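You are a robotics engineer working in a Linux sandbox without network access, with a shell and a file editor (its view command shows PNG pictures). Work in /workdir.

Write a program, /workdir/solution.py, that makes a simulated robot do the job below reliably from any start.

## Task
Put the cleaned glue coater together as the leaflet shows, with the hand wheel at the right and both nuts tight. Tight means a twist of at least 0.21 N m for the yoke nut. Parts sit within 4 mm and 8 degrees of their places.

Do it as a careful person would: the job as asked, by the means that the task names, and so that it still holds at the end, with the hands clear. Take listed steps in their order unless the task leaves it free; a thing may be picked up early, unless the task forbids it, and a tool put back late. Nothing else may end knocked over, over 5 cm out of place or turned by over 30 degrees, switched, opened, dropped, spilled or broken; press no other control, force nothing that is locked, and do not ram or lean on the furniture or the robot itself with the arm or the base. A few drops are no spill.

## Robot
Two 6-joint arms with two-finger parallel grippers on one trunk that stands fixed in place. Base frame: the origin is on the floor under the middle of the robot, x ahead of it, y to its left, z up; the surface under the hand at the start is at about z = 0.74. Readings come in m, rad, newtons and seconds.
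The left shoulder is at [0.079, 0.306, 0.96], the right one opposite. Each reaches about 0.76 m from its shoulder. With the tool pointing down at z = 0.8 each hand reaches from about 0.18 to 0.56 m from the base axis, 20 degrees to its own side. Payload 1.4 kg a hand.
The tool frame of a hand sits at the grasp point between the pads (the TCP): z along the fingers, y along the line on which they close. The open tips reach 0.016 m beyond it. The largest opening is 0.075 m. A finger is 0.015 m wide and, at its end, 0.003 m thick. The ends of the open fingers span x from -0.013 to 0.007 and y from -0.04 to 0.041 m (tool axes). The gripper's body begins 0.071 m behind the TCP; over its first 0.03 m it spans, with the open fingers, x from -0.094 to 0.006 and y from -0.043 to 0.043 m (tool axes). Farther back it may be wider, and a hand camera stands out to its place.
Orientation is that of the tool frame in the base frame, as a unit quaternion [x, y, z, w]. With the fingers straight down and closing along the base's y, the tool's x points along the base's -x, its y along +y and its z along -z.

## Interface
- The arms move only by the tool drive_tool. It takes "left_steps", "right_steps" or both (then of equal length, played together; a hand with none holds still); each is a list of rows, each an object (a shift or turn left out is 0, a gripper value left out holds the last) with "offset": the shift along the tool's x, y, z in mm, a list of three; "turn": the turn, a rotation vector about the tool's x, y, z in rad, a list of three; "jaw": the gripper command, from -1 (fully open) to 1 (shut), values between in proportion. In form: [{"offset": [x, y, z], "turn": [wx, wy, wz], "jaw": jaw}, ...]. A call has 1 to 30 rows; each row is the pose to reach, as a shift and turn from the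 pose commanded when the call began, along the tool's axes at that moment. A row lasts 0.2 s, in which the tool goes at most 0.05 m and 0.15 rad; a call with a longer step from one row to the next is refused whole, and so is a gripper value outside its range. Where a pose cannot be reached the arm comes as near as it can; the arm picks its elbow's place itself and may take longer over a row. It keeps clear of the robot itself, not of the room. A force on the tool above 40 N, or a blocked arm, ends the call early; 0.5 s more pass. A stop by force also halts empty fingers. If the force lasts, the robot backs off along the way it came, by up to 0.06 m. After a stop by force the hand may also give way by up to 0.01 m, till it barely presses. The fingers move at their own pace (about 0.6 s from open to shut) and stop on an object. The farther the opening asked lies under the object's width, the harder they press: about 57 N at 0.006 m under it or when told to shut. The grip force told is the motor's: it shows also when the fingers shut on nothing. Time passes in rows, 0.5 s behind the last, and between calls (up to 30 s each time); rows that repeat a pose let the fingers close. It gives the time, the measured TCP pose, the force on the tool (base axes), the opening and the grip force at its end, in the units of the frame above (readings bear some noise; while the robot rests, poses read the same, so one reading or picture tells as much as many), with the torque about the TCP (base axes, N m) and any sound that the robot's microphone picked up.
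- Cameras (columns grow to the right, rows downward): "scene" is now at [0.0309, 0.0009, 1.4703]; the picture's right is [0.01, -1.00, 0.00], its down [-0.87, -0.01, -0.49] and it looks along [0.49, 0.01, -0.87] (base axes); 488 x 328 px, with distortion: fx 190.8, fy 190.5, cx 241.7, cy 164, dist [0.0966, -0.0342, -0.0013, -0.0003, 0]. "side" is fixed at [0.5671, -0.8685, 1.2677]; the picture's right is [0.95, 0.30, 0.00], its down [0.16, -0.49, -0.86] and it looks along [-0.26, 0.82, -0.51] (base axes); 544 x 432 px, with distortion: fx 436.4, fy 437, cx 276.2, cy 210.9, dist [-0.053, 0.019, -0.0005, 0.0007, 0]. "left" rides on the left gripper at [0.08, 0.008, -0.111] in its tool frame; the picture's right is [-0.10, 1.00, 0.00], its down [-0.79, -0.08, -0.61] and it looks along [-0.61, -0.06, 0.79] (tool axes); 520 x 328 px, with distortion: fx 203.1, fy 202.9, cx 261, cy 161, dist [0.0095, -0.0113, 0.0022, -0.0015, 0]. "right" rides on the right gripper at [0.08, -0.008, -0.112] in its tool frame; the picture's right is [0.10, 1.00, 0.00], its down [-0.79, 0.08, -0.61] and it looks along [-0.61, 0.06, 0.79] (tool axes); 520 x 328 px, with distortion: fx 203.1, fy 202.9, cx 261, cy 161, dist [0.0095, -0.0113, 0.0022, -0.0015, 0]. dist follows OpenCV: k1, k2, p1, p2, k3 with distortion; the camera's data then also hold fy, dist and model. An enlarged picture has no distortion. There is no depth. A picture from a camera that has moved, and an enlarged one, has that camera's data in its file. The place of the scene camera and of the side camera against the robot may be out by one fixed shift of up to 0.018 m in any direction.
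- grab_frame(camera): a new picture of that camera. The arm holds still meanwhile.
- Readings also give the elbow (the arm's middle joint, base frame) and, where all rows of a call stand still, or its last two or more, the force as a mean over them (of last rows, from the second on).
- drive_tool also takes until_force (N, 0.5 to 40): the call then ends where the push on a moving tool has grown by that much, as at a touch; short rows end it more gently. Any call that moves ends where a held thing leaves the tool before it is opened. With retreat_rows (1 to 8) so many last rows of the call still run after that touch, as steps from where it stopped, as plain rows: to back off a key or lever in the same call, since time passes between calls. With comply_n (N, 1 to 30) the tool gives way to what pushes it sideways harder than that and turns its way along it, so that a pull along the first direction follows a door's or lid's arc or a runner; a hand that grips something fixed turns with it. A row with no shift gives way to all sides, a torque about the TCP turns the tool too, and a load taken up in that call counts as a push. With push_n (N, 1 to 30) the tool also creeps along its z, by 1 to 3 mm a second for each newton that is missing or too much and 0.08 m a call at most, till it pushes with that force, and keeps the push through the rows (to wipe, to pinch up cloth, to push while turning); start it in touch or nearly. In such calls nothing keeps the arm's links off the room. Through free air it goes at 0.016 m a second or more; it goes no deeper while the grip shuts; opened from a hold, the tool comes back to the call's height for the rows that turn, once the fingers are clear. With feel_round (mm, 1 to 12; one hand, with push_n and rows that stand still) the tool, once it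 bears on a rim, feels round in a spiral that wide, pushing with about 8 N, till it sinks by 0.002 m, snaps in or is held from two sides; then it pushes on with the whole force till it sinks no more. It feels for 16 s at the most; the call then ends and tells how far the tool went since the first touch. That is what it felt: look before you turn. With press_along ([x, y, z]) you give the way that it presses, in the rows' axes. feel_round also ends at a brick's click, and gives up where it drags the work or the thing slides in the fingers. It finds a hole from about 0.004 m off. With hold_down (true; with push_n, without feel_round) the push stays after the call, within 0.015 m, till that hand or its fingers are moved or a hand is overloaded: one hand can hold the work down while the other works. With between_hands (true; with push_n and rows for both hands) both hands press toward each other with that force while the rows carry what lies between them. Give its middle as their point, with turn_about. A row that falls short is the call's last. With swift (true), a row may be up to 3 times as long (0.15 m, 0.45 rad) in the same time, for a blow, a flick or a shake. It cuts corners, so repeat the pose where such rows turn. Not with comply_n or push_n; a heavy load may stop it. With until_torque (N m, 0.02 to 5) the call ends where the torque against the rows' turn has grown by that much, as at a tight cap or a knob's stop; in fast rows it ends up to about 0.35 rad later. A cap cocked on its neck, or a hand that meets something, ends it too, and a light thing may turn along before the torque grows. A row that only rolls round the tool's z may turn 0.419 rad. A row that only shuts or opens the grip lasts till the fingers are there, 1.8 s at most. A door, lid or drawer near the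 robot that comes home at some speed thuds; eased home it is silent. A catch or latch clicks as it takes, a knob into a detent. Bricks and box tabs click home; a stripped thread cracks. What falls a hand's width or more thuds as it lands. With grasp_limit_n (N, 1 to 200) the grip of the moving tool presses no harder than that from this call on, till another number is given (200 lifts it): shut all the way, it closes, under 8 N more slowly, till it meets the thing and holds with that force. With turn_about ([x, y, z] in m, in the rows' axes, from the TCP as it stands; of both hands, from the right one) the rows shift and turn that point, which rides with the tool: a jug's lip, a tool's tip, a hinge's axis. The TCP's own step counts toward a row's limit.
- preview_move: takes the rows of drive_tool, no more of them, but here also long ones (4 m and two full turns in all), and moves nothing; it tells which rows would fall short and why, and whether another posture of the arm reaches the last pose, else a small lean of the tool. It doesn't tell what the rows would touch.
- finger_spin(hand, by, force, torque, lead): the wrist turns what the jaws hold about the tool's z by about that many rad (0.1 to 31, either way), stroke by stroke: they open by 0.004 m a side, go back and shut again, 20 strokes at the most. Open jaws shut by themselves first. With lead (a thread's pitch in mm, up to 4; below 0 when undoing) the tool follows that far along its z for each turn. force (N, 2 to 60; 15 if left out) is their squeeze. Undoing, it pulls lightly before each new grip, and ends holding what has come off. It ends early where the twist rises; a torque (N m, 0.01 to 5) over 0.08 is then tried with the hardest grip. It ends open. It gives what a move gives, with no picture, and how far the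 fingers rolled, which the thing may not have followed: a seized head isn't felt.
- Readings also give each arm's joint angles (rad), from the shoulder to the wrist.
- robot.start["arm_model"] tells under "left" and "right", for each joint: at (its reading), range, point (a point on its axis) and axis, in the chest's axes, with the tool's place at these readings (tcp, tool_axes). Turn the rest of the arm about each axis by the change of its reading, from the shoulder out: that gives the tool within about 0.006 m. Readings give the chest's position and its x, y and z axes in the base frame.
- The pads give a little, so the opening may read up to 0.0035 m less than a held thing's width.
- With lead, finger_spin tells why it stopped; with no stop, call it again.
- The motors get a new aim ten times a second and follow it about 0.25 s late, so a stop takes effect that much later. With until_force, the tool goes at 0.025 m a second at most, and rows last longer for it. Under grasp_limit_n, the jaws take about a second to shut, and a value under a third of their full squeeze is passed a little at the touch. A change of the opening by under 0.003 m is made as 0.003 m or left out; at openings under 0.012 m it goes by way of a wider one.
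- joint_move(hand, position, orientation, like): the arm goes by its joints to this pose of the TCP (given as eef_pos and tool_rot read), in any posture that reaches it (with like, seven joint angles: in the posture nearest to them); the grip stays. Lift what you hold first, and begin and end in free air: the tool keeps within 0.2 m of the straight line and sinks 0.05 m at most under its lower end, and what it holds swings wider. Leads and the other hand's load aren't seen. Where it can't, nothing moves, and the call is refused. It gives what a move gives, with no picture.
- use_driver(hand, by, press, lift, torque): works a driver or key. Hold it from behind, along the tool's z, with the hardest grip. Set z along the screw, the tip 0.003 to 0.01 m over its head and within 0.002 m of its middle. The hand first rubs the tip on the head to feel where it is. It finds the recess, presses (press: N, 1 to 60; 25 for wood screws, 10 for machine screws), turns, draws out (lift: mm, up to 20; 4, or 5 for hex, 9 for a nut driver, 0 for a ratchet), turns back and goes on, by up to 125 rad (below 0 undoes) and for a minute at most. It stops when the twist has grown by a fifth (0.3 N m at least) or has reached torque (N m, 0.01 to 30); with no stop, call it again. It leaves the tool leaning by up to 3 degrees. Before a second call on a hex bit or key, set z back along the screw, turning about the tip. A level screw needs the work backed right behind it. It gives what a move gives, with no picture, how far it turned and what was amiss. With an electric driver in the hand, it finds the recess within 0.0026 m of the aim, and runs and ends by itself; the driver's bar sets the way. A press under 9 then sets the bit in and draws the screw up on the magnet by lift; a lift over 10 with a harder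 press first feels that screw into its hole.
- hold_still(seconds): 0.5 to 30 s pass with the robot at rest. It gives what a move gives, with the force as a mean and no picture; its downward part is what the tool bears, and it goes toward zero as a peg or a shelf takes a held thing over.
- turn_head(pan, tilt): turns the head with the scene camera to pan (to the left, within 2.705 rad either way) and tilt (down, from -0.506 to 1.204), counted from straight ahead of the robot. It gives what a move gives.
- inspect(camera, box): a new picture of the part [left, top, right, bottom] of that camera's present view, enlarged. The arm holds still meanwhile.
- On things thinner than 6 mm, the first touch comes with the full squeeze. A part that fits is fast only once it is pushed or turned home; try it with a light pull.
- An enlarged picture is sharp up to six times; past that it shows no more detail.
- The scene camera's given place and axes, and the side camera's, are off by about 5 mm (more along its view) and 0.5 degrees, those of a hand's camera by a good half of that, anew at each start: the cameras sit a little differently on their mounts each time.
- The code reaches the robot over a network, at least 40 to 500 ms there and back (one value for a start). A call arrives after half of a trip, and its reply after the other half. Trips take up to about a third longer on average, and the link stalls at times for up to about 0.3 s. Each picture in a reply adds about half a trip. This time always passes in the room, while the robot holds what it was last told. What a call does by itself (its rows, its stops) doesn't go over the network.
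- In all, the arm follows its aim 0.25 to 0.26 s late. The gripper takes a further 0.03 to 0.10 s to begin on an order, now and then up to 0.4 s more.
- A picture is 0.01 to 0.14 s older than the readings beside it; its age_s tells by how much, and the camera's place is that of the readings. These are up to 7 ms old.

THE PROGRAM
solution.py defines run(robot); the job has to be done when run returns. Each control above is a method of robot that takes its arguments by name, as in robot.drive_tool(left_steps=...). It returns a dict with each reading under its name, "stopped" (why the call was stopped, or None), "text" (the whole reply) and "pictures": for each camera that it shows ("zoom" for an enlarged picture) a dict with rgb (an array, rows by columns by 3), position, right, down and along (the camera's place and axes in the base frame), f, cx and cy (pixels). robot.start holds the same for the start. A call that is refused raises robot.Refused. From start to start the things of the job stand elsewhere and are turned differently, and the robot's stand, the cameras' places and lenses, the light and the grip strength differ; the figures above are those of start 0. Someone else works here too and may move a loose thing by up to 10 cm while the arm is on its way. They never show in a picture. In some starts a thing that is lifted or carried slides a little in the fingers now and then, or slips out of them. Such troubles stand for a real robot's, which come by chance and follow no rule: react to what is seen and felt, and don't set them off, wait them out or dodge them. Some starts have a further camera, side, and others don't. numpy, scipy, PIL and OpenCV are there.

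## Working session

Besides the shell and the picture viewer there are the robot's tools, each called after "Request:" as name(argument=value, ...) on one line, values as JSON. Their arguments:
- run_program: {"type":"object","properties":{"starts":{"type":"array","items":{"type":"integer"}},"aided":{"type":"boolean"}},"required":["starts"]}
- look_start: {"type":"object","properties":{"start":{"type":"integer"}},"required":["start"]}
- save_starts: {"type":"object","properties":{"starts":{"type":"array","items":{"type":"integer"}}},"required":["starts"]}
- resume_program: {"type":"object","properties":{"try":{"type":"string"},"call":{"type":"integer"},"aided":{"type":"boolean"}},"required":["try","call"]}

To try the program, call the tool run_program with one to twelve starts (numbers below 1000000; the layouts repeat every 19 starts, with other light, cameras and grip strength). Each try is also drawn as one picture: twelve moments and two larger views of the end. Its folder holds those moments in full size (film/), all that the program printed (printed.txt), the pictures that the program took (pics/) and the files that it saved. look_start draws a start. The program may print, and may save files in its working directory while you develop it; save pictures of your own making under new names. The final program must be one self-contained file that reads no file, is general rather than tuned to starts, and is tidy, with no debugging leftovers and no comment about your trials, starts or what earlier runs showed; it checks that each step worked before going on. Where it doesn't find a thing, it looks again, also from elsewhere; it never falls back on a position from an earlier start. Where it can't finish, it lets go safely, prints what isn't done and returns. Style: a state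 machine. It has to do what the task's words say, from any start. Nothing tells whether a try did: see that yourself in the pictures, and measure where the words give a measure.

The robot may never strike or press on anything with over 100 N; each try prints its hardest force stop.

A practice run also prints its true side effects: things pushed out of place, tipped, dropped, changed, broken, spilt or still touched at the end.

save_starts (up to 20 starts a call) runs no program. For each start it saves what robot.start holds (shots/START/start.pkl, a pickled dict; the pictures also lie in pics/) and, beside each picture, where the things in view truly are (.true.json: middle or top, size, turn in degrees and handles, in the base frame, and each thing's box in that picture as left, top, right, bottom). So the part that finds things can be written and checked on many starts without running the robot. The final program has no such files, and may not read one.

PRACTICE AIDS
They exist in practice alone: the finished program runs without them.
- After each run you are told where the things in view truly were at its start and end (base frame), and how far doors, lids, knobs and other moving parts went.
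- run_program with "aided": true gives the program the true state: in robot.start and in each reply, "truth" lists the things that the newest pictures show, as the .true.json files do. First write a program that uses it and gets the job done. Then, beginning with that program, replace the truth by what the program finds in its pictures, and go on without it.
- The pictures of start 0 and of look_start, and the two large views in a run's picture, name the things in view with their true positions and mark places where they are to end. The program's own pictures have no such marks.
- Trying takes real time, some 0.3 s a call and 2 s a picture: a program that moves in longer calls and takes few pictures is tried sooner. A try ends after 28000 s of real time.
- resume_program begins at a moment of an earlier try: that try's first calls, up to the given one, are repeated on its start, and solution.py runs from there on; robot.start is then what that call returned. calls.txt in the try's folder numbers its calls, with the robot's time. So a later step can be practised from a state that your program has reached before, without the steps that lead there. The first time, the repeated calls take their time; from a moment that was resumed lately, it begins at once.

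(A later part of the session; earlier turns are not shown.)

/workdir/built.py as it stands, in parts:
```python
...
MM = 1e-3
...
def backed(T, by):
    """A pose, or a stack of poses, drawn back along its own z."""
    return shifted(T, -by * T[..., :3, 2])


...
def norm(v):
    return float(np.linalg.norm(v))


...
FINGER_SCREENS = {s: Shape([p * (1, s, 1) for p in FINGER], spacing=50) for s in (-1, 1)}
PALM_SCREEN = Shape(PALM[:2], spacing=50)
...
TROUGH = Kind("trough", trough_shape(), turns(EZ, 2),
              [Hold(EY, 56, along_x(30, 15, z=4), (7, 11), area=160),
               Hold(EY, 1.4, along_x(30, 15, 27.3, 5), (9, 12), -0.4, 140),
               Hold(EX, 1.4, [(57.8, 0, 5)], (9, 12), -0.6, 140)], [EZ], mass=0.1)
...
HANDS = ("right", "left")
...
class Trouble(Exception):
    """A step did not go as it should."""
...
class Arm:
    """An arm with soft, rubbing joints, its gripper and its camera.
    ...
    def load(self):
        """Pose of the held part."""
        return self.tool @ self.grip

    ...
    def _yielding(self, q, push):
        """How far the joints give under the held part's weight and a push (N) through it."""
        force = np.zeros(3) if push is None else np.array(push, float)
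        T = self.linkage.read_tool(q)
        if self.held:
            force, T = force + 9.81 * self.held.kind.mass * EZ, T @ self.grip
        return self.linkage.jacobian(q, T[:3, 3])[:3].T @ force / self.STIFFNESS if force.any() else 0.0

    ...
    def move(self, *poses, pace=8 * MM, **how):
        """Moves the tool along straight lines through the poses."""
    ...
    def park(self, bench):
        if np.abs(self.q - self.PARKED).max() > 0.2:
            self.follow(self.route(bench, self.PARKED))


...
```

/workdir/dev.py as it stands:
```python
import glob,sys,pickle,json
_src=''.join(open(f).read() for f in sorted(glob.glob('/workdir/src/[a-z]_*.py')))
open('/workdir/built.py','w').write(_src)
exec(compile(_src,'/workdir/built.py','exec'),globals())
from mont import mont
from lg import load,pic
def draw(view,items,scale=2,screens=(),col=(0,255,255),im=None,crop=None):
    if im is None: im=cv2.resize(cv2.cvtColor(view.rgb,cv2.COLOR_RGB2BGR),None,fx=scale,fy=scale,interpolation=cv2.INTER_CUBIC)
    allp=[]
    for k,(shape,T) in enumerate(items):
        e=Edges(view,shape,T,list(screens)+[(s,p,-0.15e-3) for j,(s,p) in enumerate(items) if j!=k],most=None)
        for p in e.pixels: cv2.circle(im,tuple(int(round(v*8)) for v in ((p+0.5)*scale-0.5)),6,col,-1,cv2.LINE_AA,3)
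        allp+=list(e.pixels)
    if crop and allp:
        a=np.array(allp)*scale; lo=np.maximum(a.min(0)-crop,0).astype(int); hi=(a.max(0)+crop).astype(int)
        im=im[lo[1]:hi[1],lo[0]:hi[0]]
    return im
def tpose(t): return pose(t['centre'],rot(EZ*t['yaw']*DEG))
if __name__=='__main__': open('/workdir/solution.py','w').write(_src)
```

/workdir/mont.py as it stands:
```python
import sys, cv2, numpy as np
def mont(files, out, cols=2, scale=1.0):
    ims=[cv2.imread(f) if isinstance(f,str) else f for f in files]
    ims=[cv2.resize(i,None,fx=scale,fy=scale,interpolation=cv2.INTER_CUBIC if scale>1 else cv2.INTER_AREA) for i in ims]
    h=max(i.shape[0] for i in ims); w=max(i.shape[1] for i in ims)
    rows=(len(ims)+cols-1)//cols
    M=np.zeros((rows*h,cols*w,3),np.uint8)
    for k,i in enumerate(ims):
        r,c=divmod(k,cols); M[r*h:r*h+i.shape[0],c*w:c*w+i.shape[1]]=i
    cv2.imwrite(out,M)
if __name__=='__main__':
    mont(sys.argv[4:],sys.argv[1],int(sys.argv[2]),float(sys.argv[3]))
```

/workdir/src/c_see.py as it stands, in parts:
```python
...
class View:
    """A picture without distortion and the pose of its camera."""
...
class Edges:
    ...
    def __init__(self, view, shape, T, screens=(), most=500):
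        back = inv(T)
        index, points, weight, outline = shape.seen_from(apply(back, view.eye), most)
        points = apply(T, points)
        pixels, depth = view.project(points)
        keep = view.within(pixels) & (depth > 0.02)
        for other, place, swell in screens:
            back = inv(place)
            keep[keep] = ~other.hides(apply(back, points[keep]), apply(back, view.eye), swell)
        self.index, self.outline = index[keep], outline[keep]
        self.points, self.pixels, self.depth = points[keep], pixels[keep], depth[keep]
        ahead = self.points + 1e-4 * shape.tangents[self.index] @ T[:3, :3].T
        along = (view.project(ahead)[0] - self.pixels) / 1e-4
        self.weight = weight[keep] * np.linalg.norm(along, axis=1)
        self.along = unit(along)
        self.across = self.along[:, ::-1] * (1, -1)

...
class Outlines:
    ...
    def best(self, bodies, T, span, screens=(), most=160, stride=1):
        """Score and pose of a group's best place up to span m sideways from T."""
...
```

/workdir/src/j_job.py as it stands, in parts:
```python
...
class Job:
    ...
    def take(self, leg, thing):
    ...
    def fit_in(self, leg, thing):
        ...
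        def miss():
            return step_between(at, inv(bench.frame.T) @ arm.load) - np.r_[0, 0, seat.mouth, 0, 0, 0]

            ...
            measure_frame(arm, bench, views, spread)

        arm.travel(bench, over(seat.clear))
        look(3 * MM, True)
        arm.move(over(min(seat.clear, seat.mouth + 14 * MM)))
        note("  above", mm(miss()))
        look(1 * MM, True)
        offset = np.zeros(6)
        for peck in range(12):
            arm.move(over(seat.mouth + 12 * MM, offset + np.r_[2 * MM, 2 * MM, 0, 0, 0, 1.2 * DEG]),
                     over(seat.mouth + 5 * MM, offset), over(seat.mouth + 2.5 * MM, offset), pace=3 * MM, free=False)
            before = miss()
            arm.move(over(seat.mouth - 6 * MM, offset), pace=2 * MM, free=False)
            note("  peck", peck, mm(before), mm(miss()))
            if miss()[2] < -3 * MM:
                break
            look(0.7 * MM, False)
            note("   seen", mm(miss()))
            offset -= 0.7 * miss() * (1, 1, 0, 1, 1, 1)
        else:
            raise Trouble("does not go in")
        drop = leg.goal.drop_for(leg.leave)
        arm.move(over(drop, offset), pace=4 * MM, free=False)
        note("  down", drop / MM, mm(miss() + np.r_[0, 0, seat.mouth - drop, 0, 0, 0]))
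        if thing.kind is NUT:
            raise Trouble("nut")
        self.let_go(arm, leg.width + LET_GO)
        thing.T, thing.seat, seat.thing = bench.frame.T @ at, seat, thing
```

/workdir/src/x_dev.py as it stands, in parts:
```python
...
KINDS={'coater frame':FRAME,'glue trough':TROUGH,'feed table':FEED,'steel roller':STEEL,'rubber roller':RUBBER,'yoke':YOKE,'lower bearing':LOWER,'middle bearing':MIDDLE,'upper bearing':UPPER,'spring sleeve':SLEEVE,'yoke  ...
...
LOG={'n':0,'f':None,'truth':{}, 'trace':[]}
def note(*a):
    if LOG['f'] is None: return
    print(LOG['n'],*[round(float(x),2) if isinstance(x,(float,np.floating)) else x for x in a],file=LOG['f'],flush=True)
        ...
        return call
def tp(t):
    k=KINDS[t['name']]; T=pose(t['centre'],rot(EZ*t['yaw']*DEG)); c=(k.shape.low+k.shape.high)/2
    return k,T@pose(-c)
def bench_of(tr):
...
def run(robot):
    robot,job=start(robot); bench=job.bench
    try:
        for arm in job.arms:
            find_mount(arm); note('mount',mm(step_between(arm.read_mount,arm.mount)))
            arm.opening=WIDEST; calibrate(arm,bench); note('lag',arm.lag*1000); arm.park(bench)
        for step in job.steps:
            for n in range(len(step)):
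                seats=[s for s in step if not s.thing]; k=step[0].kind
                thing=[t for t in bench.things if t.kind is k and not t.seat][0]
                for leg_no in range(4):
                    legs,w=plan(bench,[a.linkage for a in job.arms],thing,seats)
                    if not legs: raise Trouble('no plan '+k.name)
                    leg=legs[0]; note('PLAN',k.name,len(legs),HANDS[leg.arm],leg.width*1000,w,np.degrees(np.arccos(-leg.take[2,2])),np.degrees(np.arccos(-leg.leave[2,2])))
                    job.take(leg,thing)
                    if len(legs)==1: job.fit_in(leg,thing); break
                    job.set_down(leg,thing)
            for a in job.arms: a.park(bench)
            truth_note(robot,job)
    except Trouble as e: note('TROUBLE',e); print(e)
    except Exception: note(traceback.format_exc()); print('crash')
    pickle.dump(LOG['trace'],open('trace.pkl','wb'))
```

```bash
cd /workdir && ls runs/011_start9/pics | tr '\n' ' '; python3 - <<'E'
import glob
from mont import mont
f=sorted(glob.glob('runs/011_start9/pics/*.png'))
print(len(f))
E
```

```text
000_left.json 000_left.png 000_right.json 000_right.png 000_scene.json 000_scene.png 000_side.json 000_side.png 008_scene.json 008_scene.png 009_zoom.json 009_zoom.png 010_zoom.json 010_zoom.png 011_zoom.json 011_zoom.png 012_zoom.json 012_zoom.png 013_zoom.json 013_zoom.png 014_zoom.json 014_zoom.png 015_zoom.json 015_zoom.png 016_zoom.json 016_zoom.png 017_zoom.json 017_zoom.png 018_zoom.json 018_zoom.png 019_zoom.json 019_zoom.png 020_zoom.json 020_zoom.png 023_zoom.json 023_zoom.png 025_zoom.json 025_zoom.png 028_zoom.json 028_zoom.png 032_zoom.json 032_zoom.png 035_zoom.json 035_zoom.png 039_zoom.json 039_zoom.png 043_zoom.json 043_zoom.png 047_zoom.json 047_zoom.png 050_zoom.json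 050_zoom.png 054_zoom.json 054_zoom.png 056_zoom.json 056_zoom.png 059_zoom.json 059_zoom.png 063_zoom.json 063_zoom.png 067_zoom.json 067_zoom.png 070_zoom.json 070_zoom.png 073_zoom.json 073_zoom.png 075_zoom.json 075_zoom.png 079_zoom.json 079_zoom.png 085_zoom.json 085_zoom.png 093_zoom.json 093_zoom.png 097_zoom.json 097_zoom.png 098_zoom.json 098_zoom.png 100_zoom.json 100_zoom.png 101_zoom.json 101_zoom.png 105_zoom.json 105_zoom.png 108_zoom.json 108_zoom.png 111_zoom.json 111_zoom.png 115_zoom.json 115_zoom.png 118_zoom.json 118_zoom.png 127_scene.json 127_scene.png 129_zoom.json 129_zoom.png 137_zoom.json 137_zoom.png 139_zoom.json 139_zoom.png 140_zoom.json 140_zoom.png 142_zoom.json 142_zoom.png 143_zoom.json 143_zoom.png 152_zoom.json 152_zoom.png 54
```

```bash
cd /workdir && python3 - <<'E'
from mont import mont
import cv2
ims=[]
for n in ('085','093','098','100','101','105','129','140','143'):
    im=cv2.imread(f'runs/011_start9/pics/{n}_zoom.png'); cv2.putText(im,n,(3,14),0,0.5,(0,255,255),1); ims.append(im)
mont(ims,'v/a.png',3,1.0)
E
```

```text
(no output)
```

View /workdir/v/a.png

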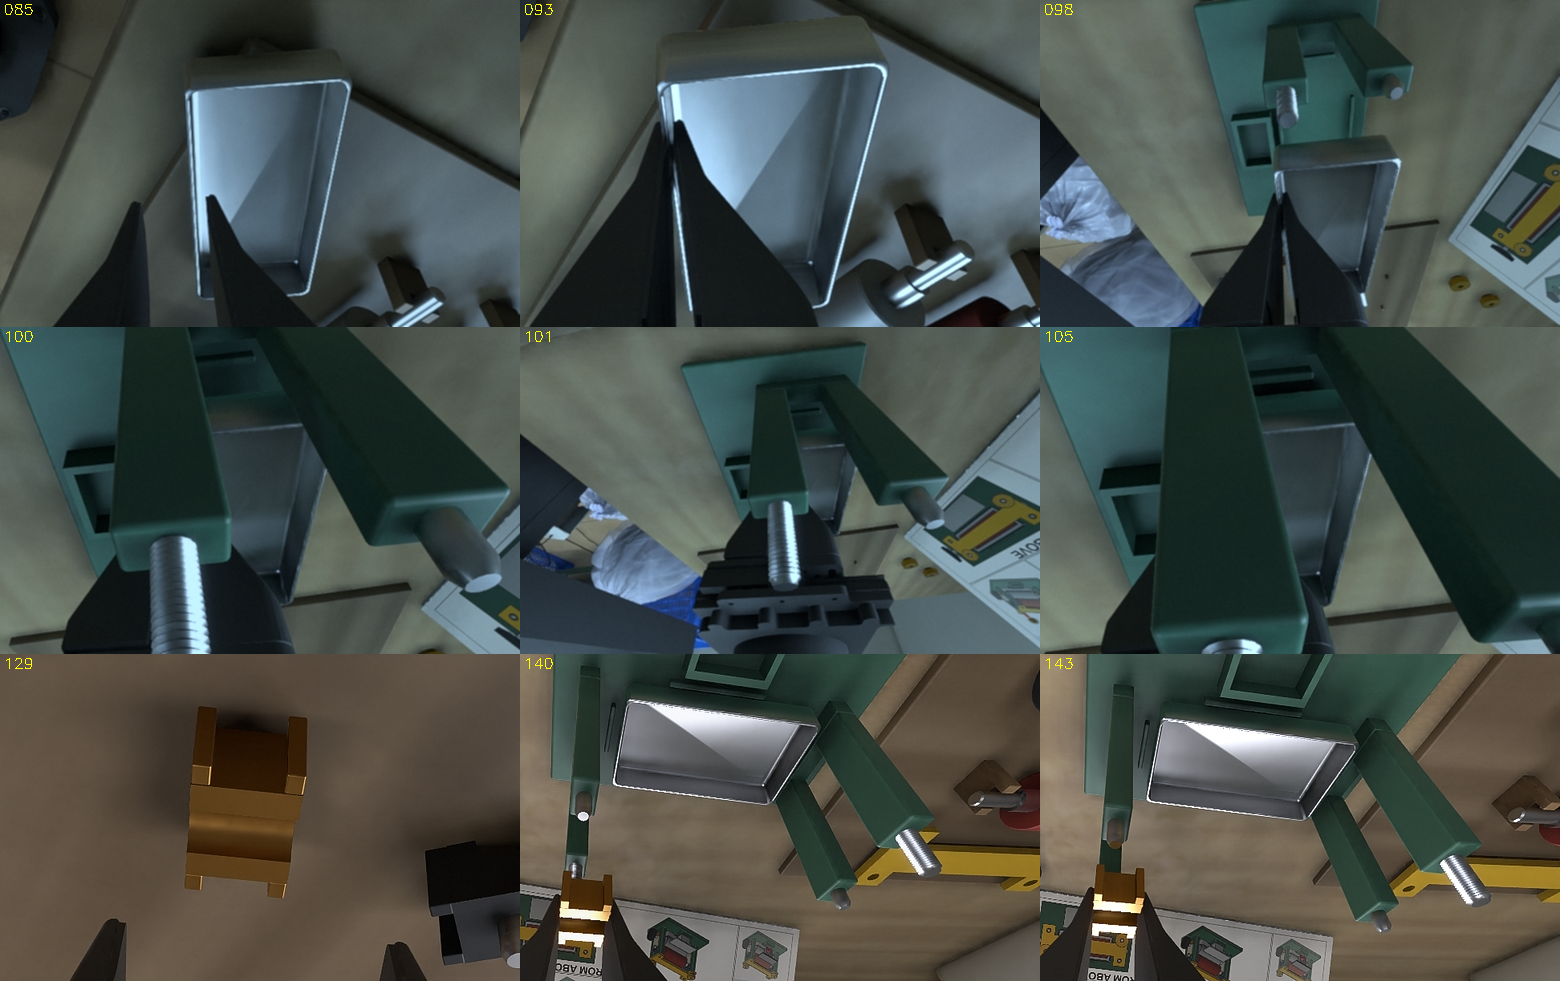

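```bash
cd /workdir && python3 - <<'E'
p='/workdir/src/x_dev.py'; s=open(p).read()
s=s.replace("def tp(t):",'''LOG['fits']=[]; LOG['follow']=[]; LOG['jpg']={}
_fit=fit
def fit(views,bodies,T,known=None,reach=3*MM,screens=(),anchor=None,most=500):
    r=_fit(views,bodies,T,known,reach,screens,anchor,most)
    if LOG['f'] is not None:
        names={id(k.shape):n for n,k in KINDS.items()}
        for v in views:
            if not hasattr(v,'key'):
                v.key=len(LOG['jpg']); LOG['jpg'][v.key]=(LOG['n'],cv2.imencode('.jpg',v.rgb,[cv2.IMWRITE_JPEG_QUALITY,96])[1],v.f,v.centre,v.T)
        sc={id(FINGER_SCREENS[1]):'f1',id(FINGER_SCREENS[-1]):'f-1',id(PALM_SCREEN):'palm',**names}
        LOG['fits'].append((LOG['n'],[v.key for v in views],[(names.get(id(s)),p) for s,p in bodies],T,r.T,r.share,r.score,[(sc.get(id(s)),p,w) for s,p,w in screens],known))
    return r
_follow=Arm.follow
def follow(self,path,push=None,free=True):
    q0=self.q.copy(); lag=self.lag.copy(); n=LOG['n']
    _follow(self,path,push,free)
    LOG['follow'].append((n,self.hand,q0,np.array(path),self.aim,self.q.copy(),lag,self.held.kind.name if self.held else None,self._yielding(self.q,None),free,push))
Arm.follow=follow
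def dump(): pickle.dump({k:LOG[k] for k in('trace','fits','follow','jpg')},open('trace.pkl','wb'))
def tp(t):''')
s=s.replace("pickle.dump(LOG['trace'],open('trace.pkl','wb'))","dump()")
s=s.replace('''                    job.take(leg,thing)
''','''                    try: job.take(leg,thing)
                    except Trouble as e:
                        note('TROUBLE',e)
                        for a in job.arms: a.held=None; a.opening=0.06; a.move(backed(a.tool,0.02)); a.park(bench)
                        robot.grab_frame(camera='scene'); c=[t for t in bench_of(LOG['last']).things if t.kind is k and all(norm(t.place-o.place)>0.02 for o in bench.things if o is not thing)]
                        thing.T=c[0].T; continue
''')
s=s.replace('''                    if not legs: raise Trouble('no plan '+k.name)''','''                    if not legs: note('NO PLAN',k.name); break''')
s=s.replace("for step in job.steps:","for step in job.steps[:8]+job.steps[9:]:")
open(p,'w').write(s)
p='/workdir/src/j_job.py'; s=open(p).read()
s=s.replace('''            if miss()[2] < -3 * MM:''','''            if miss()[2] < -3 * MM or (peck == 2 and thing.kind is TROUGH):''')
s=s.replace('''        else:
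            raise Trouble("does not go in")''','''        else:
            note("DOES NOT GO IN")''')
s=s.replace("range(12):","range(8):")
open(p,'w').write(s)
p='/workdir/src/c_see.py'; s=open(p).read()
s=s.replace("(depth > 0.02)","(depth > 0.075)")
open(p,'w').write(s)
E
cat > view.py <<'E'
from dev import *
def loadrun(name): return pickle.load(open(glob.glob(f'/workdir/runs/{name}/trace.pkl')[0],'rb'))
SH={**{n:k.shape for n,k in KINDS.items()},'f1':FINGER_SCREENS[1],'f-1':FINGER_SCREENS[-1],'palm':PALM_SCREEN}
def getview(D,key):
    n,jpg,f,c,T=D['jpg'][key]; return View(dict(rgb=cv2.imdecode(jpg,1),f=f,cx=c[0],cy=c[1]),T)
def shown(D,n,scale=1.0,plain=False):
    out={}; best={}
    for F in D['fits']:
        if F[0]==n:
            for key in F[1]:
                k=(key,F[2][0][0])
                if k not in best or F[6]>best[k][6]: best[k]=F
    for (key,name),F in best.items():
        v=getview(D,key)
        out[key]=draw(v,[] if plain else [(SH[nm],F[4]@p) for nm,p in F[2] if nm],scale,[(SH[a],p,w) for a,p,w in F[7] if a],im=out.get(key),col=(0,255,255) if key not in out else (255,0,255))
        cv2.putText(out[key],str(n),(3,14),0,0.5,(0,255,255),1)
    return list(out.values())
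if __name__=='__main__':
    D=loadrun(sys.argv[1]); ims=[]
    for n in sys.argv[4:]: ims+=shown(D,abs(int(n)),float(sys.argv[3]),int(n)<0)
    mont(ims,'v/a.png',int(sys.argv[2]),1.0)
E
OMP_NUM_THREADS=1 python3 dev.py; python3 - <<'E'
import json,glob
seen={}
for f in glob.glob('/workdir/shots/9/pics/*.true.json'):
    for t in json.load(open(f))['things']: seen[t['name']]=t['size']
print(seen)
E
cat shapes_p.py | head -70
```

```text
{'coater frame': [0.2, 0.125, 0.148], 'glue trough': [0.117, 0.056, 0.022], 'feed table': [0.1, 0.044, 0.049], 'steel roller': [0.21, 0.048, 0.048], 'rubber roller': [0.188, 0.04, 0.04], 'yoke': [0.182, 0.068, 0.008], 'lower bearing': [0.02, 0.032, 0.016], 'middle bearing': [0.02, 0.032, 0.042], 'upper bearing': [0.02, 0.032, 0.025], 'spring sleeve': [0.016, 0.016, 0.02], 'yoke nut': [0.03, 0.03, 0.016]}
from dev import *
def frame(P):
    p=[box(-100,100,P['y0'],P['y0']+125,0,P['bz'])]
    for s in (-1,1):
        x0,x1=s*(P['px']-P['pw']/2),s*(P['px']+P['pw']/2)
        p.append(box(x0,x1,-P['po'],P['po'],P['bz'],P['sill']))
        for t in (-1,1):
            p.append(box(x0,x1,t*P['pi'],t*P['po'],P['sill'],P['top']))
            at=(s*P['px'],t*P['py'])
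            if s==t: p.append(lathe(((P['top'],P['sr']),(147,P['sr']),(148,P['sr']-0.8)),at,20))
            else: p.append(lathe(((P['top'],P['pr']),(P['pt']-3,P['pr']),(P['pt'],P['pr2'])),at,20))
        p.append(box(-P['rl'],P['rl'],s*P['ry'],s*(P['ry']+P['rw']),P['bz'],P['rz']))
        p.append(box(s*P['rx'],s*(P['rx']+P['rw']),-P['rm'],P['rm'],P['bz'],P['rz']))
        p.append(box(s*P['kx'],s*(P['kx']+P['kw']),P['ky']-P['kd']-P['kw'],P['ky']+P['kd']+P['kw'],P['bz'],P['kz']))
        p.append(box(-P['kx'],P['kx'],P['ky']+s*P['kd'],P['ky']+s*(P['kd']+P['kw']),P['bz'],P['kz']))
    return Shape(p,spacing=2.0)
FRAME0=dict(y0=-80,bz=12,px=78,pw=12,po=32,pi=12,sill=26,top=124,py=22,sr=4,pr=4,pr2=2.8,pt=135,rl=30,ry=29,rw=3,rz=17,rx=60,rm=15,kx=21,kw=4,ky=-53,kd=13,kz=27)
def groove(x0,x1,yh,z0,z1,r,depth,n=6):
    """slab between z0 (solid side) and z1 (grooved face)"""
    s=np.sign(z1-z0); zc=z1+s*(r-depth); a0=np.arccos(np.clip((r-depth)/r,-1,1))
    a=np.linspace(-a0,a0,n+1); y=r*np.sin(a); z=zc-s*r*np.cos(a)
    out=[box(x0,x1,-yh,y[0],z0,z1),box(x0,x1,y[-1],yh,z0,z1)]
    for i in range(n):
        out.append(np.array([(x,yy,zz) for x in (x0,x1) for yy,zz in ((y[i],z0),(y[i+1],z0),(y[i+1],z[i+1]),(y[i],z[i]))]))
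    return out
def flanges(P,z0,z1): return [box(s*P['fi'],s*10,t*P['yh'],t*16,z0,z1) for s in(-1,1) for t in(-1,1)]
def lower(P): return Shape(groove(-10,10,P['yh'],-8,8,P['r'],P['d'])+flanges(P,-8,8),spacing=1)
LOWER0=dict(fi=6.6,yh=11.5,r=5.5,d=5.5)
def middle(P): return Shape(groove(-10,10,P['yh'],0,21,P['r'],P['d'])+groove(-10,10,P['yh'],0,-21,P['r2'],P['d2'])+flanges(P,-21,21),spacing=1)
MIDDLE0=dict(fi=6.6,yh=11.5,r=5.5,d=5.5,r2=5.5,d2=5.5)
def upper(P):
    z=-12.5+P['h']
    return Shape(groove(-10,10,P['yh'],z,-12.5,P['r'],P['d'])+flanges(P,-12.5,z)+[lathe(((z,P['pr']),(P['pt']-P['tp'],P['pr']),(P['pt'],P['pr2'])),sides=20)],spacing=1)
UPPER0=dict(fi=6.6,yh=11.5,r=5.5,d=5.5,h=15,pr=3.3,pr2=2.5,tp=2.5,pt=12.5)
def sleeve(P): return Shape([lathe(((-P['h'],8),(P['h'],8)))],[(rim(P['r'],P['h']),EZ),(rim(P['r'],-P['h']),-EZ)],spacing=1)
SLEEVE0=dict(r=3.9,h=10)
def nut(P): return Shape([lathe(((8-P['h'],15),(8,15)),sides=12),lathe(((-8,P['hub']),(8-P['h'],P['hub'])),sides=24)],[(rim(P['r'],8),EZ),(rim(P['r'],-8),-EZ)],spacing=1)
NUT0=dict(r=4.2,h=11,hub=8)
def yoke(P):
    p=[box(-P['xi'],P['xi'],-P['w'],P['w'],-4,4)]+[box(s*P['xi'],s*91,-34,34,-4,4) for s in(-1,1)]
    l=[(rim(P['r'] if s==t else P['r2'],z,(s*P['hx'],t*P['hy'])),EZ*np.sign(z)) for s in(-1,1) for t in (-1,1) for z in(-4,4)]
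    return Shape(p,l,spacing=1.5)
YOKE0=dict(xi=65,w=15,r=4.7,r2=4.7,hx=78,hy=22)
def rubber(P): return Shape([shaft(-P['l'],P['l'],P['R'],48)]+[shaft(s*P['l'],s*P['c'],P['cr'],20) for s in(-1,1)]+[shaft(s*P['c'],s*94,P['r'],20) for s in(-1,1)],spacing=2)
RUBBER0=dict(l=54,R=20,c=67,cr=6.5,r=5)
def steel(P): return Shape([shaft(-P['l'],P['l'],P['R'],48)]+[shaft(s*P['l'],s*P['c'],P['cr'],20) for s in(-1,1)]+[shaft(-P['c'],-94,P['r'],20),shaft(P['c'],P['w0'],P['r'],20),shaft(P['w0'],116,24,48)],spacing=2)
STEEL0=dict(l=54,R=20,c=67,cr=6.5,r=5,w0=106)
def trough(P):
    a,b,t=P['a'],P['b'],P['t']
    return Shape([box(-a,a,-b,b,-11,-11+P['f'])]+[box(-a,a,s*(b-t),s*b,-11+P['f'],11) for s in(-1,1)]+[box(s*(a-t),s*a,t-b,b-t,-11+P['f'],11) for s in(-1,1)],spacing=2)
TROUGH0=dict(a=58.5,b=28,t=1.5,f=1.5)
def table(P): return Shape([box(-50,50,-22,22,24.5-P['t'],24.5),box(-P['a'],P['a'],P['y']-P['b'],P['y']+P['b'],-24.5,24.5-P['t'])],spacing=2)
TABLE0=dict(t=3,a=20,b=12,y=0)
def adjust(build,P,views,Ts,free,iters=5,screens=None,verbose=True):
    P=dict(P)
    for it in range(iters):
        sh=build(P); H=np.zeros((len(free),)*2); g=np.zeros(len(free))
        from scipy.spatial import cKDTree
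        alts=[]
        for k in free:
            Q=dict(P);Q[k]+=0.03; a=build(Q)
            tr=cKDTree(np.c_[a.points,a.left*1e-3,a.right*1e-3,np.abs(a.tangents)*1e-3]); 
            d,i=tr.query(np.c_[sh.points,(sh.left+sh.right)*0,sh.right*0,np.abs(sh.tangents)*1e-3])
            tr=cKDTree(np.c_[a.points,np.abs(a.tangents)*5e-3]); d,i=tr.query(np.c_[sh.points,np.abs(sh.tangents)*5e-3])
            dv=(a.points[i]-sh.points); dv-=sh.tangents*np.einsum('ij,ij->i',dv,sh.tangents)[:,None]; dv[np.linalg.norm(dv,axis=1)>1e-4]=0
            alts.append(dv/0.03)
        shares=[]
        for n,v in enumerate(views):
            f=fit([v],[(sh,np.eye(4))],Ts[n],prior(0.05,0.5),reach=1.5e-3 if it<2 else 0.5e-3,most=1500); Ts[n]=f.T; shares.append(round(f.share,2))
            e=Edges(v,sh,f.T,most=None); reach=max(3,(1.2e-3 if it<2 else 0.6e-3)*v.f/e.depth.mean())
```

Request:
run_program(starts=[9,0,11], aided=true)

```text
start 9: the program ran to its end; ended at 596 s after 270 calls; force stops 0; side effects: none; picture: runs/012_start9/film.png
truly, at the start (base frame, m): coater frame middle [0.466, 0.019, 0.814], turned -95.0 degrees; glue trough middle [0.322, 0.409, 0.76], turned -58.0 degrees; feed table middle [0.325, 0.25, 0.773], turned 83.0 degrees; steel roller middle [0.426, 0.304, 0.777], turned -90.0 degrees; rubber roller middle [0.506, 0.315, 0.777], turned -90.0 degrees; yoke middle [0.58, 0.305, 0.761], turned -90.0 degrees; lower bearing middle [0.366, -0.353, 0.757], turned -158.0 degrees; middle bearing middle [0.328, -0.201, 0.77], turned 133.0 degrees; upper bearing middle [0.483, -0.453, 0.758], turned 4.0 degrees; spring sleeve middle [0.278, -0.393, 0.75], turned -124.0 degrees; lower bearing middle [0.435, -0.17, 0.757], turned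 -72.0 degrees; middle bearing middle [0.565, -0.487, 0.75], turned 70.0 degrees; upper bearing middle [0.426, -0.347, 0.761], turned -44.0 degrees; spring sleeve middle [0.518, -0.409, 0.759], turned 14.0 degrees; yoke nut middle [0.687, -0.29, 0.748], turned 162.0 degrees; yoke nut middle [0.756, -0.363, 0.748], turned -100.0 degrees
truly, at the end (base frame, m): coater frame middle [0.466, 0.019, 0.814], turned -95.0 degrees; glue trough middle [0.484, 0.018, 0.765], turned -93.0 degrees; feed table middle [0.325, 0.25, 0.773], turned 83.0 degrees; steel roller middle [0.482, 0.007, 0.784], turned -94.0 degrees; rubber roller middle [0.506, 0.315, 0.777], turned -90.0 degrees; yoke middle [0.58, 0.305, 0.761], turned -90.0 degrees; lower bearing middle [0.477, -0.06, 0.776], turned -94.0 degrees; middle bearing middle [0.477, -0.06, 0.805], turned 85.0 degrees; upper bearing middle [0.483, -0.453, 0.758], turned 4.0 degrees; spring sleeve middle [0.278, -0.393, 0.75], turned -124.0 degrees; lower bearing middle [0.506, 0.133, 0.748], turned 101.0 degrees; middle bearing middle [0.321, -0.152, 0.765], turned -79.0 degrees; upper bearing middle [0.426, -0.347, 0.761], turned -44.0 degrees; spring sleeve middle [0.518, -0.409, 0.759], turned 14.0 degrees; yoke nut middle [0.687, -0.29, 0.748], turned 162.0 degrees; yoke nut middle [0.756, -0.363, 0.748], turned -100.0 degrees
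a move was refused: row 8 steps farther than a row can; nothing moved

start 0: the program ran to its end; ended at 963 s after 431 calls; force stops 0; side effects: none; picture: runs/012_start0/film.png
truly, at the start (base frame, m): coater frame middle [0.49, -0.004, 0.814], turned -97.0 degrees; glue trough middle [0.324, 0.408, 0.76], turned -63.0 degrees; feed table middle [0.293, 0.121, 0.769], turned 88.0 degrees; steel roller middle [0.428, 0.317, 0.777], turned -90.0 degrees; rubber roller middle [0.508, 0.329, 0.777], turned -90.0 degrees; yoke middle [0.583, 0.319, 0.761], turned -90.0 degrees; lower bearing middle [0.541, -0.454, 0.752], turned -121.0 degrees; middle bearing middle [0.372, -0.301, 0.77], turned -124.0 degrees; upper bearing middle [0.314, -0.261, 0.761], turned 171.0 degrees; spring sleeve middle [0.335, -0.398, 0.759], turned -100.0 degrees; lower bearing middle [0.472, -0.147, 0.757], turned 149.0 degrees; middle bearing middle [0.466, -0.435, 0.77], turned -47.0 degrees; upper bearing middle [0.476, -0.287, 0.761], turned -69.0 degrees; spring sleeve middle [0.442, -0.364, 0.759], turned -99.0 degrees; yoke nut middle [0.633, -0.232, 0.749], turned 88.0 degrees; yoke nut middle [0.555, -0.283, 0.757], turned -125.0 degrees
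truly, at the end (base frame, m): coater frame middle [0.49, -0.004, 0.814], turned -97.0 degrees; glue trough middle [0.318, -0.012, 0.751], turned -179.0 degrees; feed table middle [0.293, 0.121, 0.769], turned 88.0 degrees; steel roller middle [0.512, -0.016, 0.774], turned -97.0 degrees; rubber roller middle [0.501, -0.004, 0.811], turned 83.0 degrees; yoke middle [0.508, -0.006, 0.868], turned -97.0 degrees; lower bearing middle [0.542, -0.454, 0.752], turned -122.0 degrees; middle bearing middle [0.391, -0.279, 0.759], turned -158.0 degrees; upper bearing middle [0.517, 0.072, 0.828], turned -97.0 degrees; spring sleeve middle [0.347, -0.383, 0.756], turned -22.0 degrees; lower bearing middle [0.473, -0.147, 0.757], turned 149.0 degrees; middle bearing middle [0.467, -0.435, 0.77], turned -47.0 degrees; upper bearing middle [0.539, -0.121, 0.757], turned -65.0 degrees; spring sleeve middle [0.443, -0.364, 0.759], turned -99.0 degrees; yoke nut middle [0.634, -0.231, 0.749], turned 88.0 degrees; yoke nut middle [0.556, -0.283, 0.757], turned -125.0 degrees

start 11: the program ran to its end; ended at 552 s after 257 calls; force stops 0; side effects: coater mid1 is still touched; picture: runs/012_start11/film.png
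truly, at the start (base frame, m): coater frame middle [0.499, 0.113, 0.814], turned -1.0 degrees; glue trough middle [0.324, 0.551, 0.757], turned 3.0 degrees; feed table middle [0.301, 0.294, 0.773], turned 98.0 degrees; steel roller middle [0.43, 0.382, 0.777], turned -90.0 degrees; rubber roller middle [0.51, 0.393, 0.777], turned -90.0 degrees; yoke middle [0.584, 0.383, 0.761], turned -90.0 degrees; lower bearing middle [0.3, -0.164, 0.757], turned -178.0 degrees; middle bearing middle [0.588, -0.322, 0.77], turned 36.0 degrees; upper bearing middle [0.396, -0.348, 0.759], turned 128.0 degrees; spring sleeve middle [0.289, -0.075, 0.759], turned -49.0 degrees; lower bearing middle [0.439, -0.076, 0.757], turned -44.0 degrees; middle bearing middle [0.331, -0.331, 0.77], turned -35.0 degrees; upper bearing middle [0.419, -0.253, 0.761], turned -153.0 degrees; spring sleeve middle [0.475, -0.231, 0.759], turned -135.0 degrees; yoke nut middle [0.705, -0.155, 0.748], turned 88.0 degrees; yoke nut middle [0.538, -0.195, 0.757], turned 30.0 degrees
truly, at the end (base frame, m): coater frame middle [0.499, 0.113, 0.814], turned -1.0 degrees; glue trough middle [0.5, 0.131, 0.765], turned -2.0 degrees; feed table middle [0.301, 0.294, 0.773], turned 98.0 degrees; steel roller middle [0.513, 0.128, 0.783], turned -2.0 degrees; rubber roller middle [0.51, 0.393, 0.777], turned -90.0 degrees; yoke middle [0.584, 0.383, 0.761], turned -90.0 degrees; lower bearing middle [0.422, 0.132, 0.776], turned 178.0 degrees; middle bearing middle [0.422, 0.132, 0.805], turned 178.0 degrees; upper bearing middle [0.395, -0.348, 0.759], turned 128.0 degrees; spring sleeve middle [0.289, -0.075, 0.759], turned -49.0 degrees; lower bearing middle [0.578, 0.134, 0.783], turned -1.0 degrees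; middle bearing middle [0.319, 0.028, 0.783], turned -179.0 degrees; upper bearing middle [0.419, -0.253, 0.761], turned -153.0 degrees; spring sleeve middle [0.475, -0.231, 0.759], turned -135.0 degrees; yoke nut middle [0.705, -0.155, 0.748], turned 88.0 degrees; yoke nut middle [0.538, -0.195, 0.757], turned 30.0 degrees
the right arm finds no free way
```

```bash
cd /workdir && for s in 9 0 11; do echo == $s; grep -E "PLAN|TROUBLE|DOES|STOP|peck|down|gap" runs/012_start$s/notes.txt | cut -c1-120 | sed 's/  */ /g' | awk '{ if ($2=="peck") {c++; last=$0} else { if (c) print c" pecks, last:", last; c=0; print } }' | head -60; done
```

```text
== 9
63 PLAN trough 1 left 1.4 -3.27 10.0 10.0
71 gap 2.2 1.4
3 pecks, last: 88 peck 2 [-4.1 -0.9 -0.2 -0.4 0.6 0.6] [-2.6 -1.3 -0.6 -0.2 0.8 0.3]
89 down 6.0 [-3.8 -0.4 -0.8 -0.1 0.7 0.5]
93 PLAN lower bearing 1 right 20.0 -3.12 15.0 15.36
98 gap 19.7 20.0
1 pecks, last: 108 peck 0 [-1. 1. 7.3 0.5 0. -0.2] [ 0.7 0.4 -4.1 0.1 0.1 -0.1]
109 down 50.0 [-1. -0.6 4.4 0. 0.2 0.1]
111 PLAN lower bearing 1 right 20.0 -3.0 50.0 50.16
118 gap 19.7 20.0
8 pecks, last: 149 peck 7 [-0.5 -1.8 7. -0.3 0.2 -0.2] [ 1. -1. -0. -0.3 -0.1 -0. ]
150 DOES NOT GO IN
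151 down 50.0 [-2.4 1.9 37.2 4.9 -1. -0.7]
156 PLAN steel roller 1 left 40.0 -2.46 26.81 24.91
164 gap 39.3 40.0
8 pecks, last: 196 peck 7 [-1.7 0.9 9.6 -0.3 0.3 0.1] [-2.8 -0.5 -1.8 -0.4 0.4 0.1]
197 DOES NOT GO IN
198 down 12.0 [-1.5 -3. -6. -0.9 0.5 0.2]
203 PLAN middle bearing 1 right 20.0 -1.78 40.0 40.19
210 gap 19.6 20.0
3 pecks, last: 226 peck 2 [-0.4 -0.7 -0.1 0. 0. 0.2] [-0.7 -0.5 -4.9 0.2 0.2 0.1]
227 down 20.0 [ 0.2 -0.6 2.2 0.3 -0.1 -0. ]
229 PLAN middle bearing 2 right 42.0 -5.25 45.0 45.0
236 gap 41.2 42.0
241 set down [ 1.3 -0.2 -1.6 -0.1 -0.2 -0.1]
243 PLAN middle bearing 1 left 20.0 -2.08 30.2 60.55
253 gap 0.0 20.0
253 TROUBLE bad grip
258 PLAN middle bearing 2 left 42.0 -4.18 55.0 35.0
261 TROUBLE not found
266 PLAN middle bearing 2 left 42.0 -4.18 55.0 35.0
266 TROUBLE a move was refused: row 8 steps farther than a row can; nothing moved
268 TROUBLE a move was refused: row 8 steps farther than a row can; nothing moved
== 0
63 PLAN trough 2 left 56.0 -4.95 10.0 10.0
70 gap 55.4 56.0
75 set down [ 1.2 -1.1 -1.1 -0.3 -0.3 0.2]
77 PLAN trough 1 right 1.4 -3.28 25.27 25.0
85 gap 0.0 1.4
3 pecks, last: 101 peck 2 [-5.6 -6.8 40.4 -0.4 -1.2 -0.5] [-1.3 -1.1 34.3 0. -0.3 -0.2]
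102 down 6.0 [ 7.5 -10.8 34. -2. -1.9 -0.4]
106 PLAN lower bearing 1 right 20.0 -2.55 40.0 40.11
108 TROUBLE not found
112 PLAN lower bearing 1 right 20.0 -2.55 40.0 40.11
114 TROUBLE not found
118 PLAN lower bearing 1 right 20.0 -2.55 40.0 40.11
120 TROUBLE not found
125 PLAN lower bearing 1 right 20.0 -2.55 40.0 40.11
127 TROUBLE not found
131 PLAN lower bearing 1 right 20.0 -2.55 40.0 40.11
133 TROUBLE not found
137 PLAN lower bearing 1 right 20.0 -2.55 40.0 40.11
139 TROUBLE not found
144 PLAN lower bearing 1 right 20.0 -2.55 40.0 40.11
146 TROUBLE not found
150 PLAN lower bearing 1 right 20.0 -2.55 40.0 40.11
152 TROUBLE not found
158 PLAN steel roller 1 left 40.0 -2.57 20.0 35.43
166 gap 39.2 40.0
8 pecks, last: 197 peck 7 [ 0.5 -0.5 6.5 -0.6 0.4 -0.1] [ 1. -1.6 0.6 -0.3 0.2 -0.1]
198 DOES NOT GO IN
199 down 12.0 [ 0.5 0.2 1.8 -0. 0.2 -0.1]
204 PLAN middle bearing 1 right 20.0 -1.78 45.0 45.02
211 gap 0.0 20.0
211 TROUBLE bad grip
215 PLAN middle bearing 1 right 20.0 -1.78 45.0 45.02
222 gap 0.0 20.0
222 TROUBLE bad grip
226 PLAN middle bearing 1 right 20.0 -1.78 45.0 45.02
233 gap 0.0 20.0
233 TROUBLE bad grip
238 PLAN middle bearing 1 right 20.0 -1.78 45.0 45.02
245 gap 0.0 20.0
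245 TROUBLE bad grip
249 PLAN middle bearing 1 right 20.0 -1.78 45.0 45.02
256 gap 18.5 20.0
257 STOPPED stopped in row 3 (right hand): the held thing left the tool; the commanded pose is now the measured one
257 TROUBLE the right arm was stopped: stopped in row 3 (right hand): the held thing left the tool; the commanded pose i
262 PLAN middle bearing 2 right 32.0 -4.3 40.0 50.0
269 gap 0.0 32.0
269 TROUBLE bad grip
274 PLAN middle bearing 2 right 32.0 -4.59 50.0 40.0
276 TROUBLE not found
280 PLAN middle bearing 2 right 32.0 -4.59 50.0 40.0
282 TROUBLE not found
287 PLAN rubber roller 1 left 40.0 -1.61 25.0 31.62
291 gap 39.2 40.0
2 pecks, last: 305 peck 1 [ 0.9 1.2 3.9 -0.3 -0.5 0.2] [ 1.3 -0.3 -4. -0.1 -0.2 -0.3]
306 down 1.0 [-0.7 -1.8 0.4 -0.6 0.1 -0.1]
311 PLAN upper bearing 1 left 20.0 -2.5 45.0 45.23
318 gap 19.6 20.0
8 pecks, last: 349 peck 7 [-2.1 -1.5 1.2 -0.5 0.2 1.1] [-0.4 -1.3 -3.9 0. 0.4 0.7]
350 down 22.0 [-2.2 0.1 1.1 0.3 0.2 0.8]
352 PLAN upper bearing 1 right 20.0 -2.52 45.0 44.71
== 11
64 PLAN trough 1 left 1.4 -2.44 15.0 15.0
71 gap 2.7 1.4
3 pecks, last: 88 peck 2 [-0.5 -0.2 2.4 0.1 0.1 -0.2] [ 1.1 -0.1 -0. 0.1 -0.3 -0. ]
89 down 6.0 [ 1.5 -0.5 3.2 0.1 0. -0. ]
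93 PLAN lower bearing 1 left 20.0 -3.03 50.0 50.16
101 gap 19.8 20.0
1 pecks, last: 111 peck 0 [ 0.2 1.4 2. 0.1 -0.1 0.4] [-0.2 1.5 -6.4 0.2 0.2 0.2]
112 down 50.0 [-0.9 0.3 21.3 -1.8 0.8 1.1]
114 PLAN lower bearing 2 right 20.0 -5.24 45.0 45.0
123 gap 18.6 20.0
128 set down [ 1.7 1.8 -0.8 0.5 -0.5 -0.1]
130 PLAN lower bearing 1 right 20.0 -2.82 0.7 90.21
137 gap 19.8 20.0
5 pecks, last: 160 peck 4 [ 2.4 2. -2.3 -0.1 0.4 -0.1] [ 1.6 1.8 -4. -0.1 0.5 0. ]
161 down 88.0 [ 3.1 2.5 5.2 0. -0.1 0. ]
166 PLAN steel roller 1 left 40.0 -2.54 17.96 15.37
171 gap 39.5 40.0
8 pecks, last: 203 peck 7 [-0.1 -3.6 6. -0.6 -0.3 -0.5] [-0.2 -3.2 5.5 -0.6 -0.3 -0.3]
204 DOES NOT GO IN
205 down 12.0 [-0.3 -3.2 0.9 -0.6 -0.3 -0.4]
209 PLAN middle bearing 1 right 20.0 -1.82 40.0 40.88
216 gap 19.4 20.0
2 pecks, last: 230 peck 1 [-1. -4.2 -0.6 -1.6 0.5 -0.2] [-1.4 -3.9 -6. -1.3 0.4 -0.1]
231 down 20.0 [-2. -1.8 12.9 -0.4 0.6 0.2]
233 PLAN middle bearing 2 right 20.0 -4.56 40.0 50.0
241 gap 19.8 20.0
246 set down [ 1.1 0.4 -0.2 0.2 -0.1 -0.2]
248 PLAN middle bearing 1 right 20.0 -2.9 0.22 91.22
255 gap 18.6 20.0
257 TROUBLE the right arm finds no free way
```

```bash
cd /workdir && cat > /tmp/a.py <<'E'
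from view import *
import collections
rows=[]
for r in ('012_start9','012_start0','012_start11'):
    D=loadrun(r)
    for n,hand,q0,path,aim,q,lag,held,yl,free,push in D['follow']:
        if aim is None: continue
        full=np.vstack([q0,path])
        for j in range(6):
            d=np.diff(full[:,j]); nz=np.flatnonzero(np.abs(d)>1.5e-4)
            if not len(nz): continue
            s=np.sign(d[nz[-1]]); k=nz[-1]
            while k>0 and d[k-1]*s>-1.5e-4: k-=1
            dist=(full[-1,j]-full[k,j])*s
            y=yl[j] if np.ndim(yl) else 0
            rows.append((r,hand,j,s,dist,(aim[j]-q[j]-y)*1000,(path[-1,j]-q[j])*1000*s,held,free,abs(d[-1])*1000,len(path),q[1],q[2]))
for j in range(6):
    print('joint',j+1)
    for lo,hi in ((0.002,0.006),(0.006,0.015),(0.015,0.05),(0.05,0.2),(0.2,9)):
        a=[x for x in rows if x[2]==j and lo<x[4]<=hi and x[8]]
        if len(a)>5: e=np.array([x[6] for x in a]); print('  dist',lo,hi,len(a),'short by mean %.1f sd %.1f'%(e.mean(),e.std()),end='')
        o=[]
        for s in (-1,1):
            sd=[]
            for r in ('012_start9','012_start0','012_start11'):
                for h in HANDS:
                    b=np.array([x[5] for x in a if x[0]==r and x[1]==h and x[3]==s and x[7] is None])
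                    if len(b)>2: sd+=list(b-b.mean())
            b=[x[5] for x in a if x[3]==s and x[7] is None]
            o.append('%.1f/%.1f'%(np.mean(b),np.std(sd)) if sd else '-')
        print('  lag',o)
for name in set(x[7] for x in rows if x[7]):
    print(name,[round(np.mean([x[6]*x[3] for x in rows if x[7]==name and x[2]==j and x[8] and x[4]>0.01]),1) for j in range(6)])
E
OMP_NUM_THREADS=1 python3 /tmp/a.py 2>/dev/null; OMP_NUM_THREADS=1 python3 view.py 012_start0 3 1 206 207 208 217 218 219 252; grep -E "^(20[4-9]|21[01]) " runs/012_start0/notes.txt
```

```text
joint 1
  dist 0.002 0.006 61 short by mean -2.1 sd 8.6  lag ['-4.2/2.3', '4.1/1.9']
  dist 0.006 0.015 29 short by mean 3.0 sd 8.6  lag ['-11.6/6.3', '14.5/2.8']
  dist 0.015 0.05 46 short by mean 3.1 sd 14.5  lag ['-15.5/12.4', '4.2/10.6']
  dist 0.05 0.2 35 short by mean 6.3 sd 15.0  lag ['-10.0/9.4', '12.6/18.1']
  dist 0.2 9 142 short by mean 7.8 sd 209.0  lag ['-28.3/283.8', '1.6/10.7']
joint 2
  dist 0.002 0.006 29 short by mean -0.2 sd 8.3  lag ['-16.7/3.6', '20.5/2.8']
  dist 0.006 0.015 25 short by mean -8.9 sd 22.6  lag ['-12.4/5.6', '-']
  dist 0.015 0.05 40 short by mean -2.2 sd 21.8  lag ['-16.9/10.7', '-']
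  dist 0.05 0.2 116 short by mean 5.4 sd 89.9  lag ['39.3/78.2', '118.5/75.5']
  dist 0.2 9 137 short by mean 29.3 sd 112.0  lag ['-30.2/124.6', '88.2/76.7']
joint 3
  dist 0.002 0.006 20 short by mean -0.3 sd 4.6  lag ['-15.7/4.5', '10.0/6.6']
  dist 0.006 0.015 22 short by mean 3.2 sd 9.0  lag ['-14.2/3.9', '12.3/5.2']
  dist 0.015 0.05 80 short by mean 4.5 sd 22.9  lag ['-30.4/9.0', '12.5/8.5']
  dist 0.05 0.2 97 short by mean -8.6 sd 57.7  lag ['9.5/58.6', '18.3/32.3']
  dist 0.2 9 124 short by mean -4.4 sd 80.7  lag ['16.2/58.8', '23.9/85.8']
joint 4
  dist 0.002 0.006 22 short by mean -3.4 sd 6.1  lag ['-12.6/4.0', '10.0/5.0']
  dist 0.006 0.015 14 short by mean -0.7 sd 4.8  lag ['-12.2/2.8', '-']
  dist 0.015 0.05 24 short by mean -37.6 sd 58.2  lag ['-', '-92.7/32.9']
  dist 0.05 0.2 147 short by mean 16.8 sd 76.4  lag ['-130.7/69.6', '-8.0/69.5']
  dist 0.2 9 151 short by mean 8.6 sd 76.4  lag ['-69.4/80.9', '-35.1/64.5']
joint 5
  dist 0.002 0.006 45 short by mean -1.8 sd 6.6  lag ['-14.0/6.9', '7.3/3.7']
  dist 0.006 0.015 48 short by mean -4.3 sd 15.0  lag ['-16.2/15.8', '1.5/7.3']
  dist 0.015 0.05 41 short by mean 3.1 sd 14.1  lag ['-26.7/10.4', '6.6/15.2']
  dist 0.05 0.2 36 short by mean 0.5 sd 13.1  lag ['-23.2/3.1', '3.8/13.1']
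  dist 0.2 9 116 short by mean 2.7 sd 91.4  lag ['-25.4/120.7', '6.7/11.8']
joint 6
  dist 0.002 0.006 57 short by mean -2.0 sd 5.2  lag ['-6.1/5.0', '7.3/4.4']
  dist 0.006 0.015 36 short by mean 3.1 sd 5.5  lag ['-3.2/4.5', '23.1/4.0']
  dist 0.015 0.05 46 short by mean 3.2 sd 13.8  lag ['-18.3/15.2', '11.5/16.0']
  dist 0.05 0.2 35 short by mean -12.1 sd 32.6  lag ['13.7/25.3', '14.7/2.9']
  dist 0.2 9 130 short by mean 12.5 sd 153.7  lag ['-36.6/217.1', '13.2/14.5']
upper bearing [np.float64(2.0), np.float64(-40.9), np.float64(-5.3), np.float64(22.0), np.float64(-27.9), np.float64(9.3)]
steel roller [np.float64(-1.4), np.float64(5.9), np.float64(4.3), np.float64(-0.9), np.float64(-2.8), np.float64(1.2)]
yoke [np.float64(nan), np.float64(-10.4), np.float64(3.3), np.float64(-4.6), np.float64(3.7), np.float64(4.6)]
lower bearing [np.float64(0.2), np.float64(-0.0), np.float64(-0.9), np.float64(3.3), np.float64(0.2), np.float64(-0.1)]
trough [np.float64(-5.4), np.float64(22.0), np.float64(8.4), np.float64(-29.9), np.float64(-8.3), np.float64(-0.9)]
rubber roller [np.float64(7.1), np.float64(-15.7), np.float64(7.7), np.float64(-6.9), np.float64(nan), np.float64(-7.6)]
middle bearing [np.float64(-1.3), np.float64(1.6), np.float64(-0.8), np.float64(0.9), np.float64(-1.1), np.float64(0.4)]
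204    TRUE steel roller [ 9.  5. 34.] 0.0 9
204 PLAN middle bearing 1 right 20.0 -1.78 45.0 45.02
206 take middle bearing 0.78 [-1.6 -0.6 -2.1 -0.1  0.  -0.5]
207   arrive [-11.4   0.6  41.8  -0.8  -1.7   0. ]
210   settled [-9.5 -3.  39.5 -1.  -2.1 -0.5]
211   gap 0.0 20.0
211 TROUBLE bad grip
```

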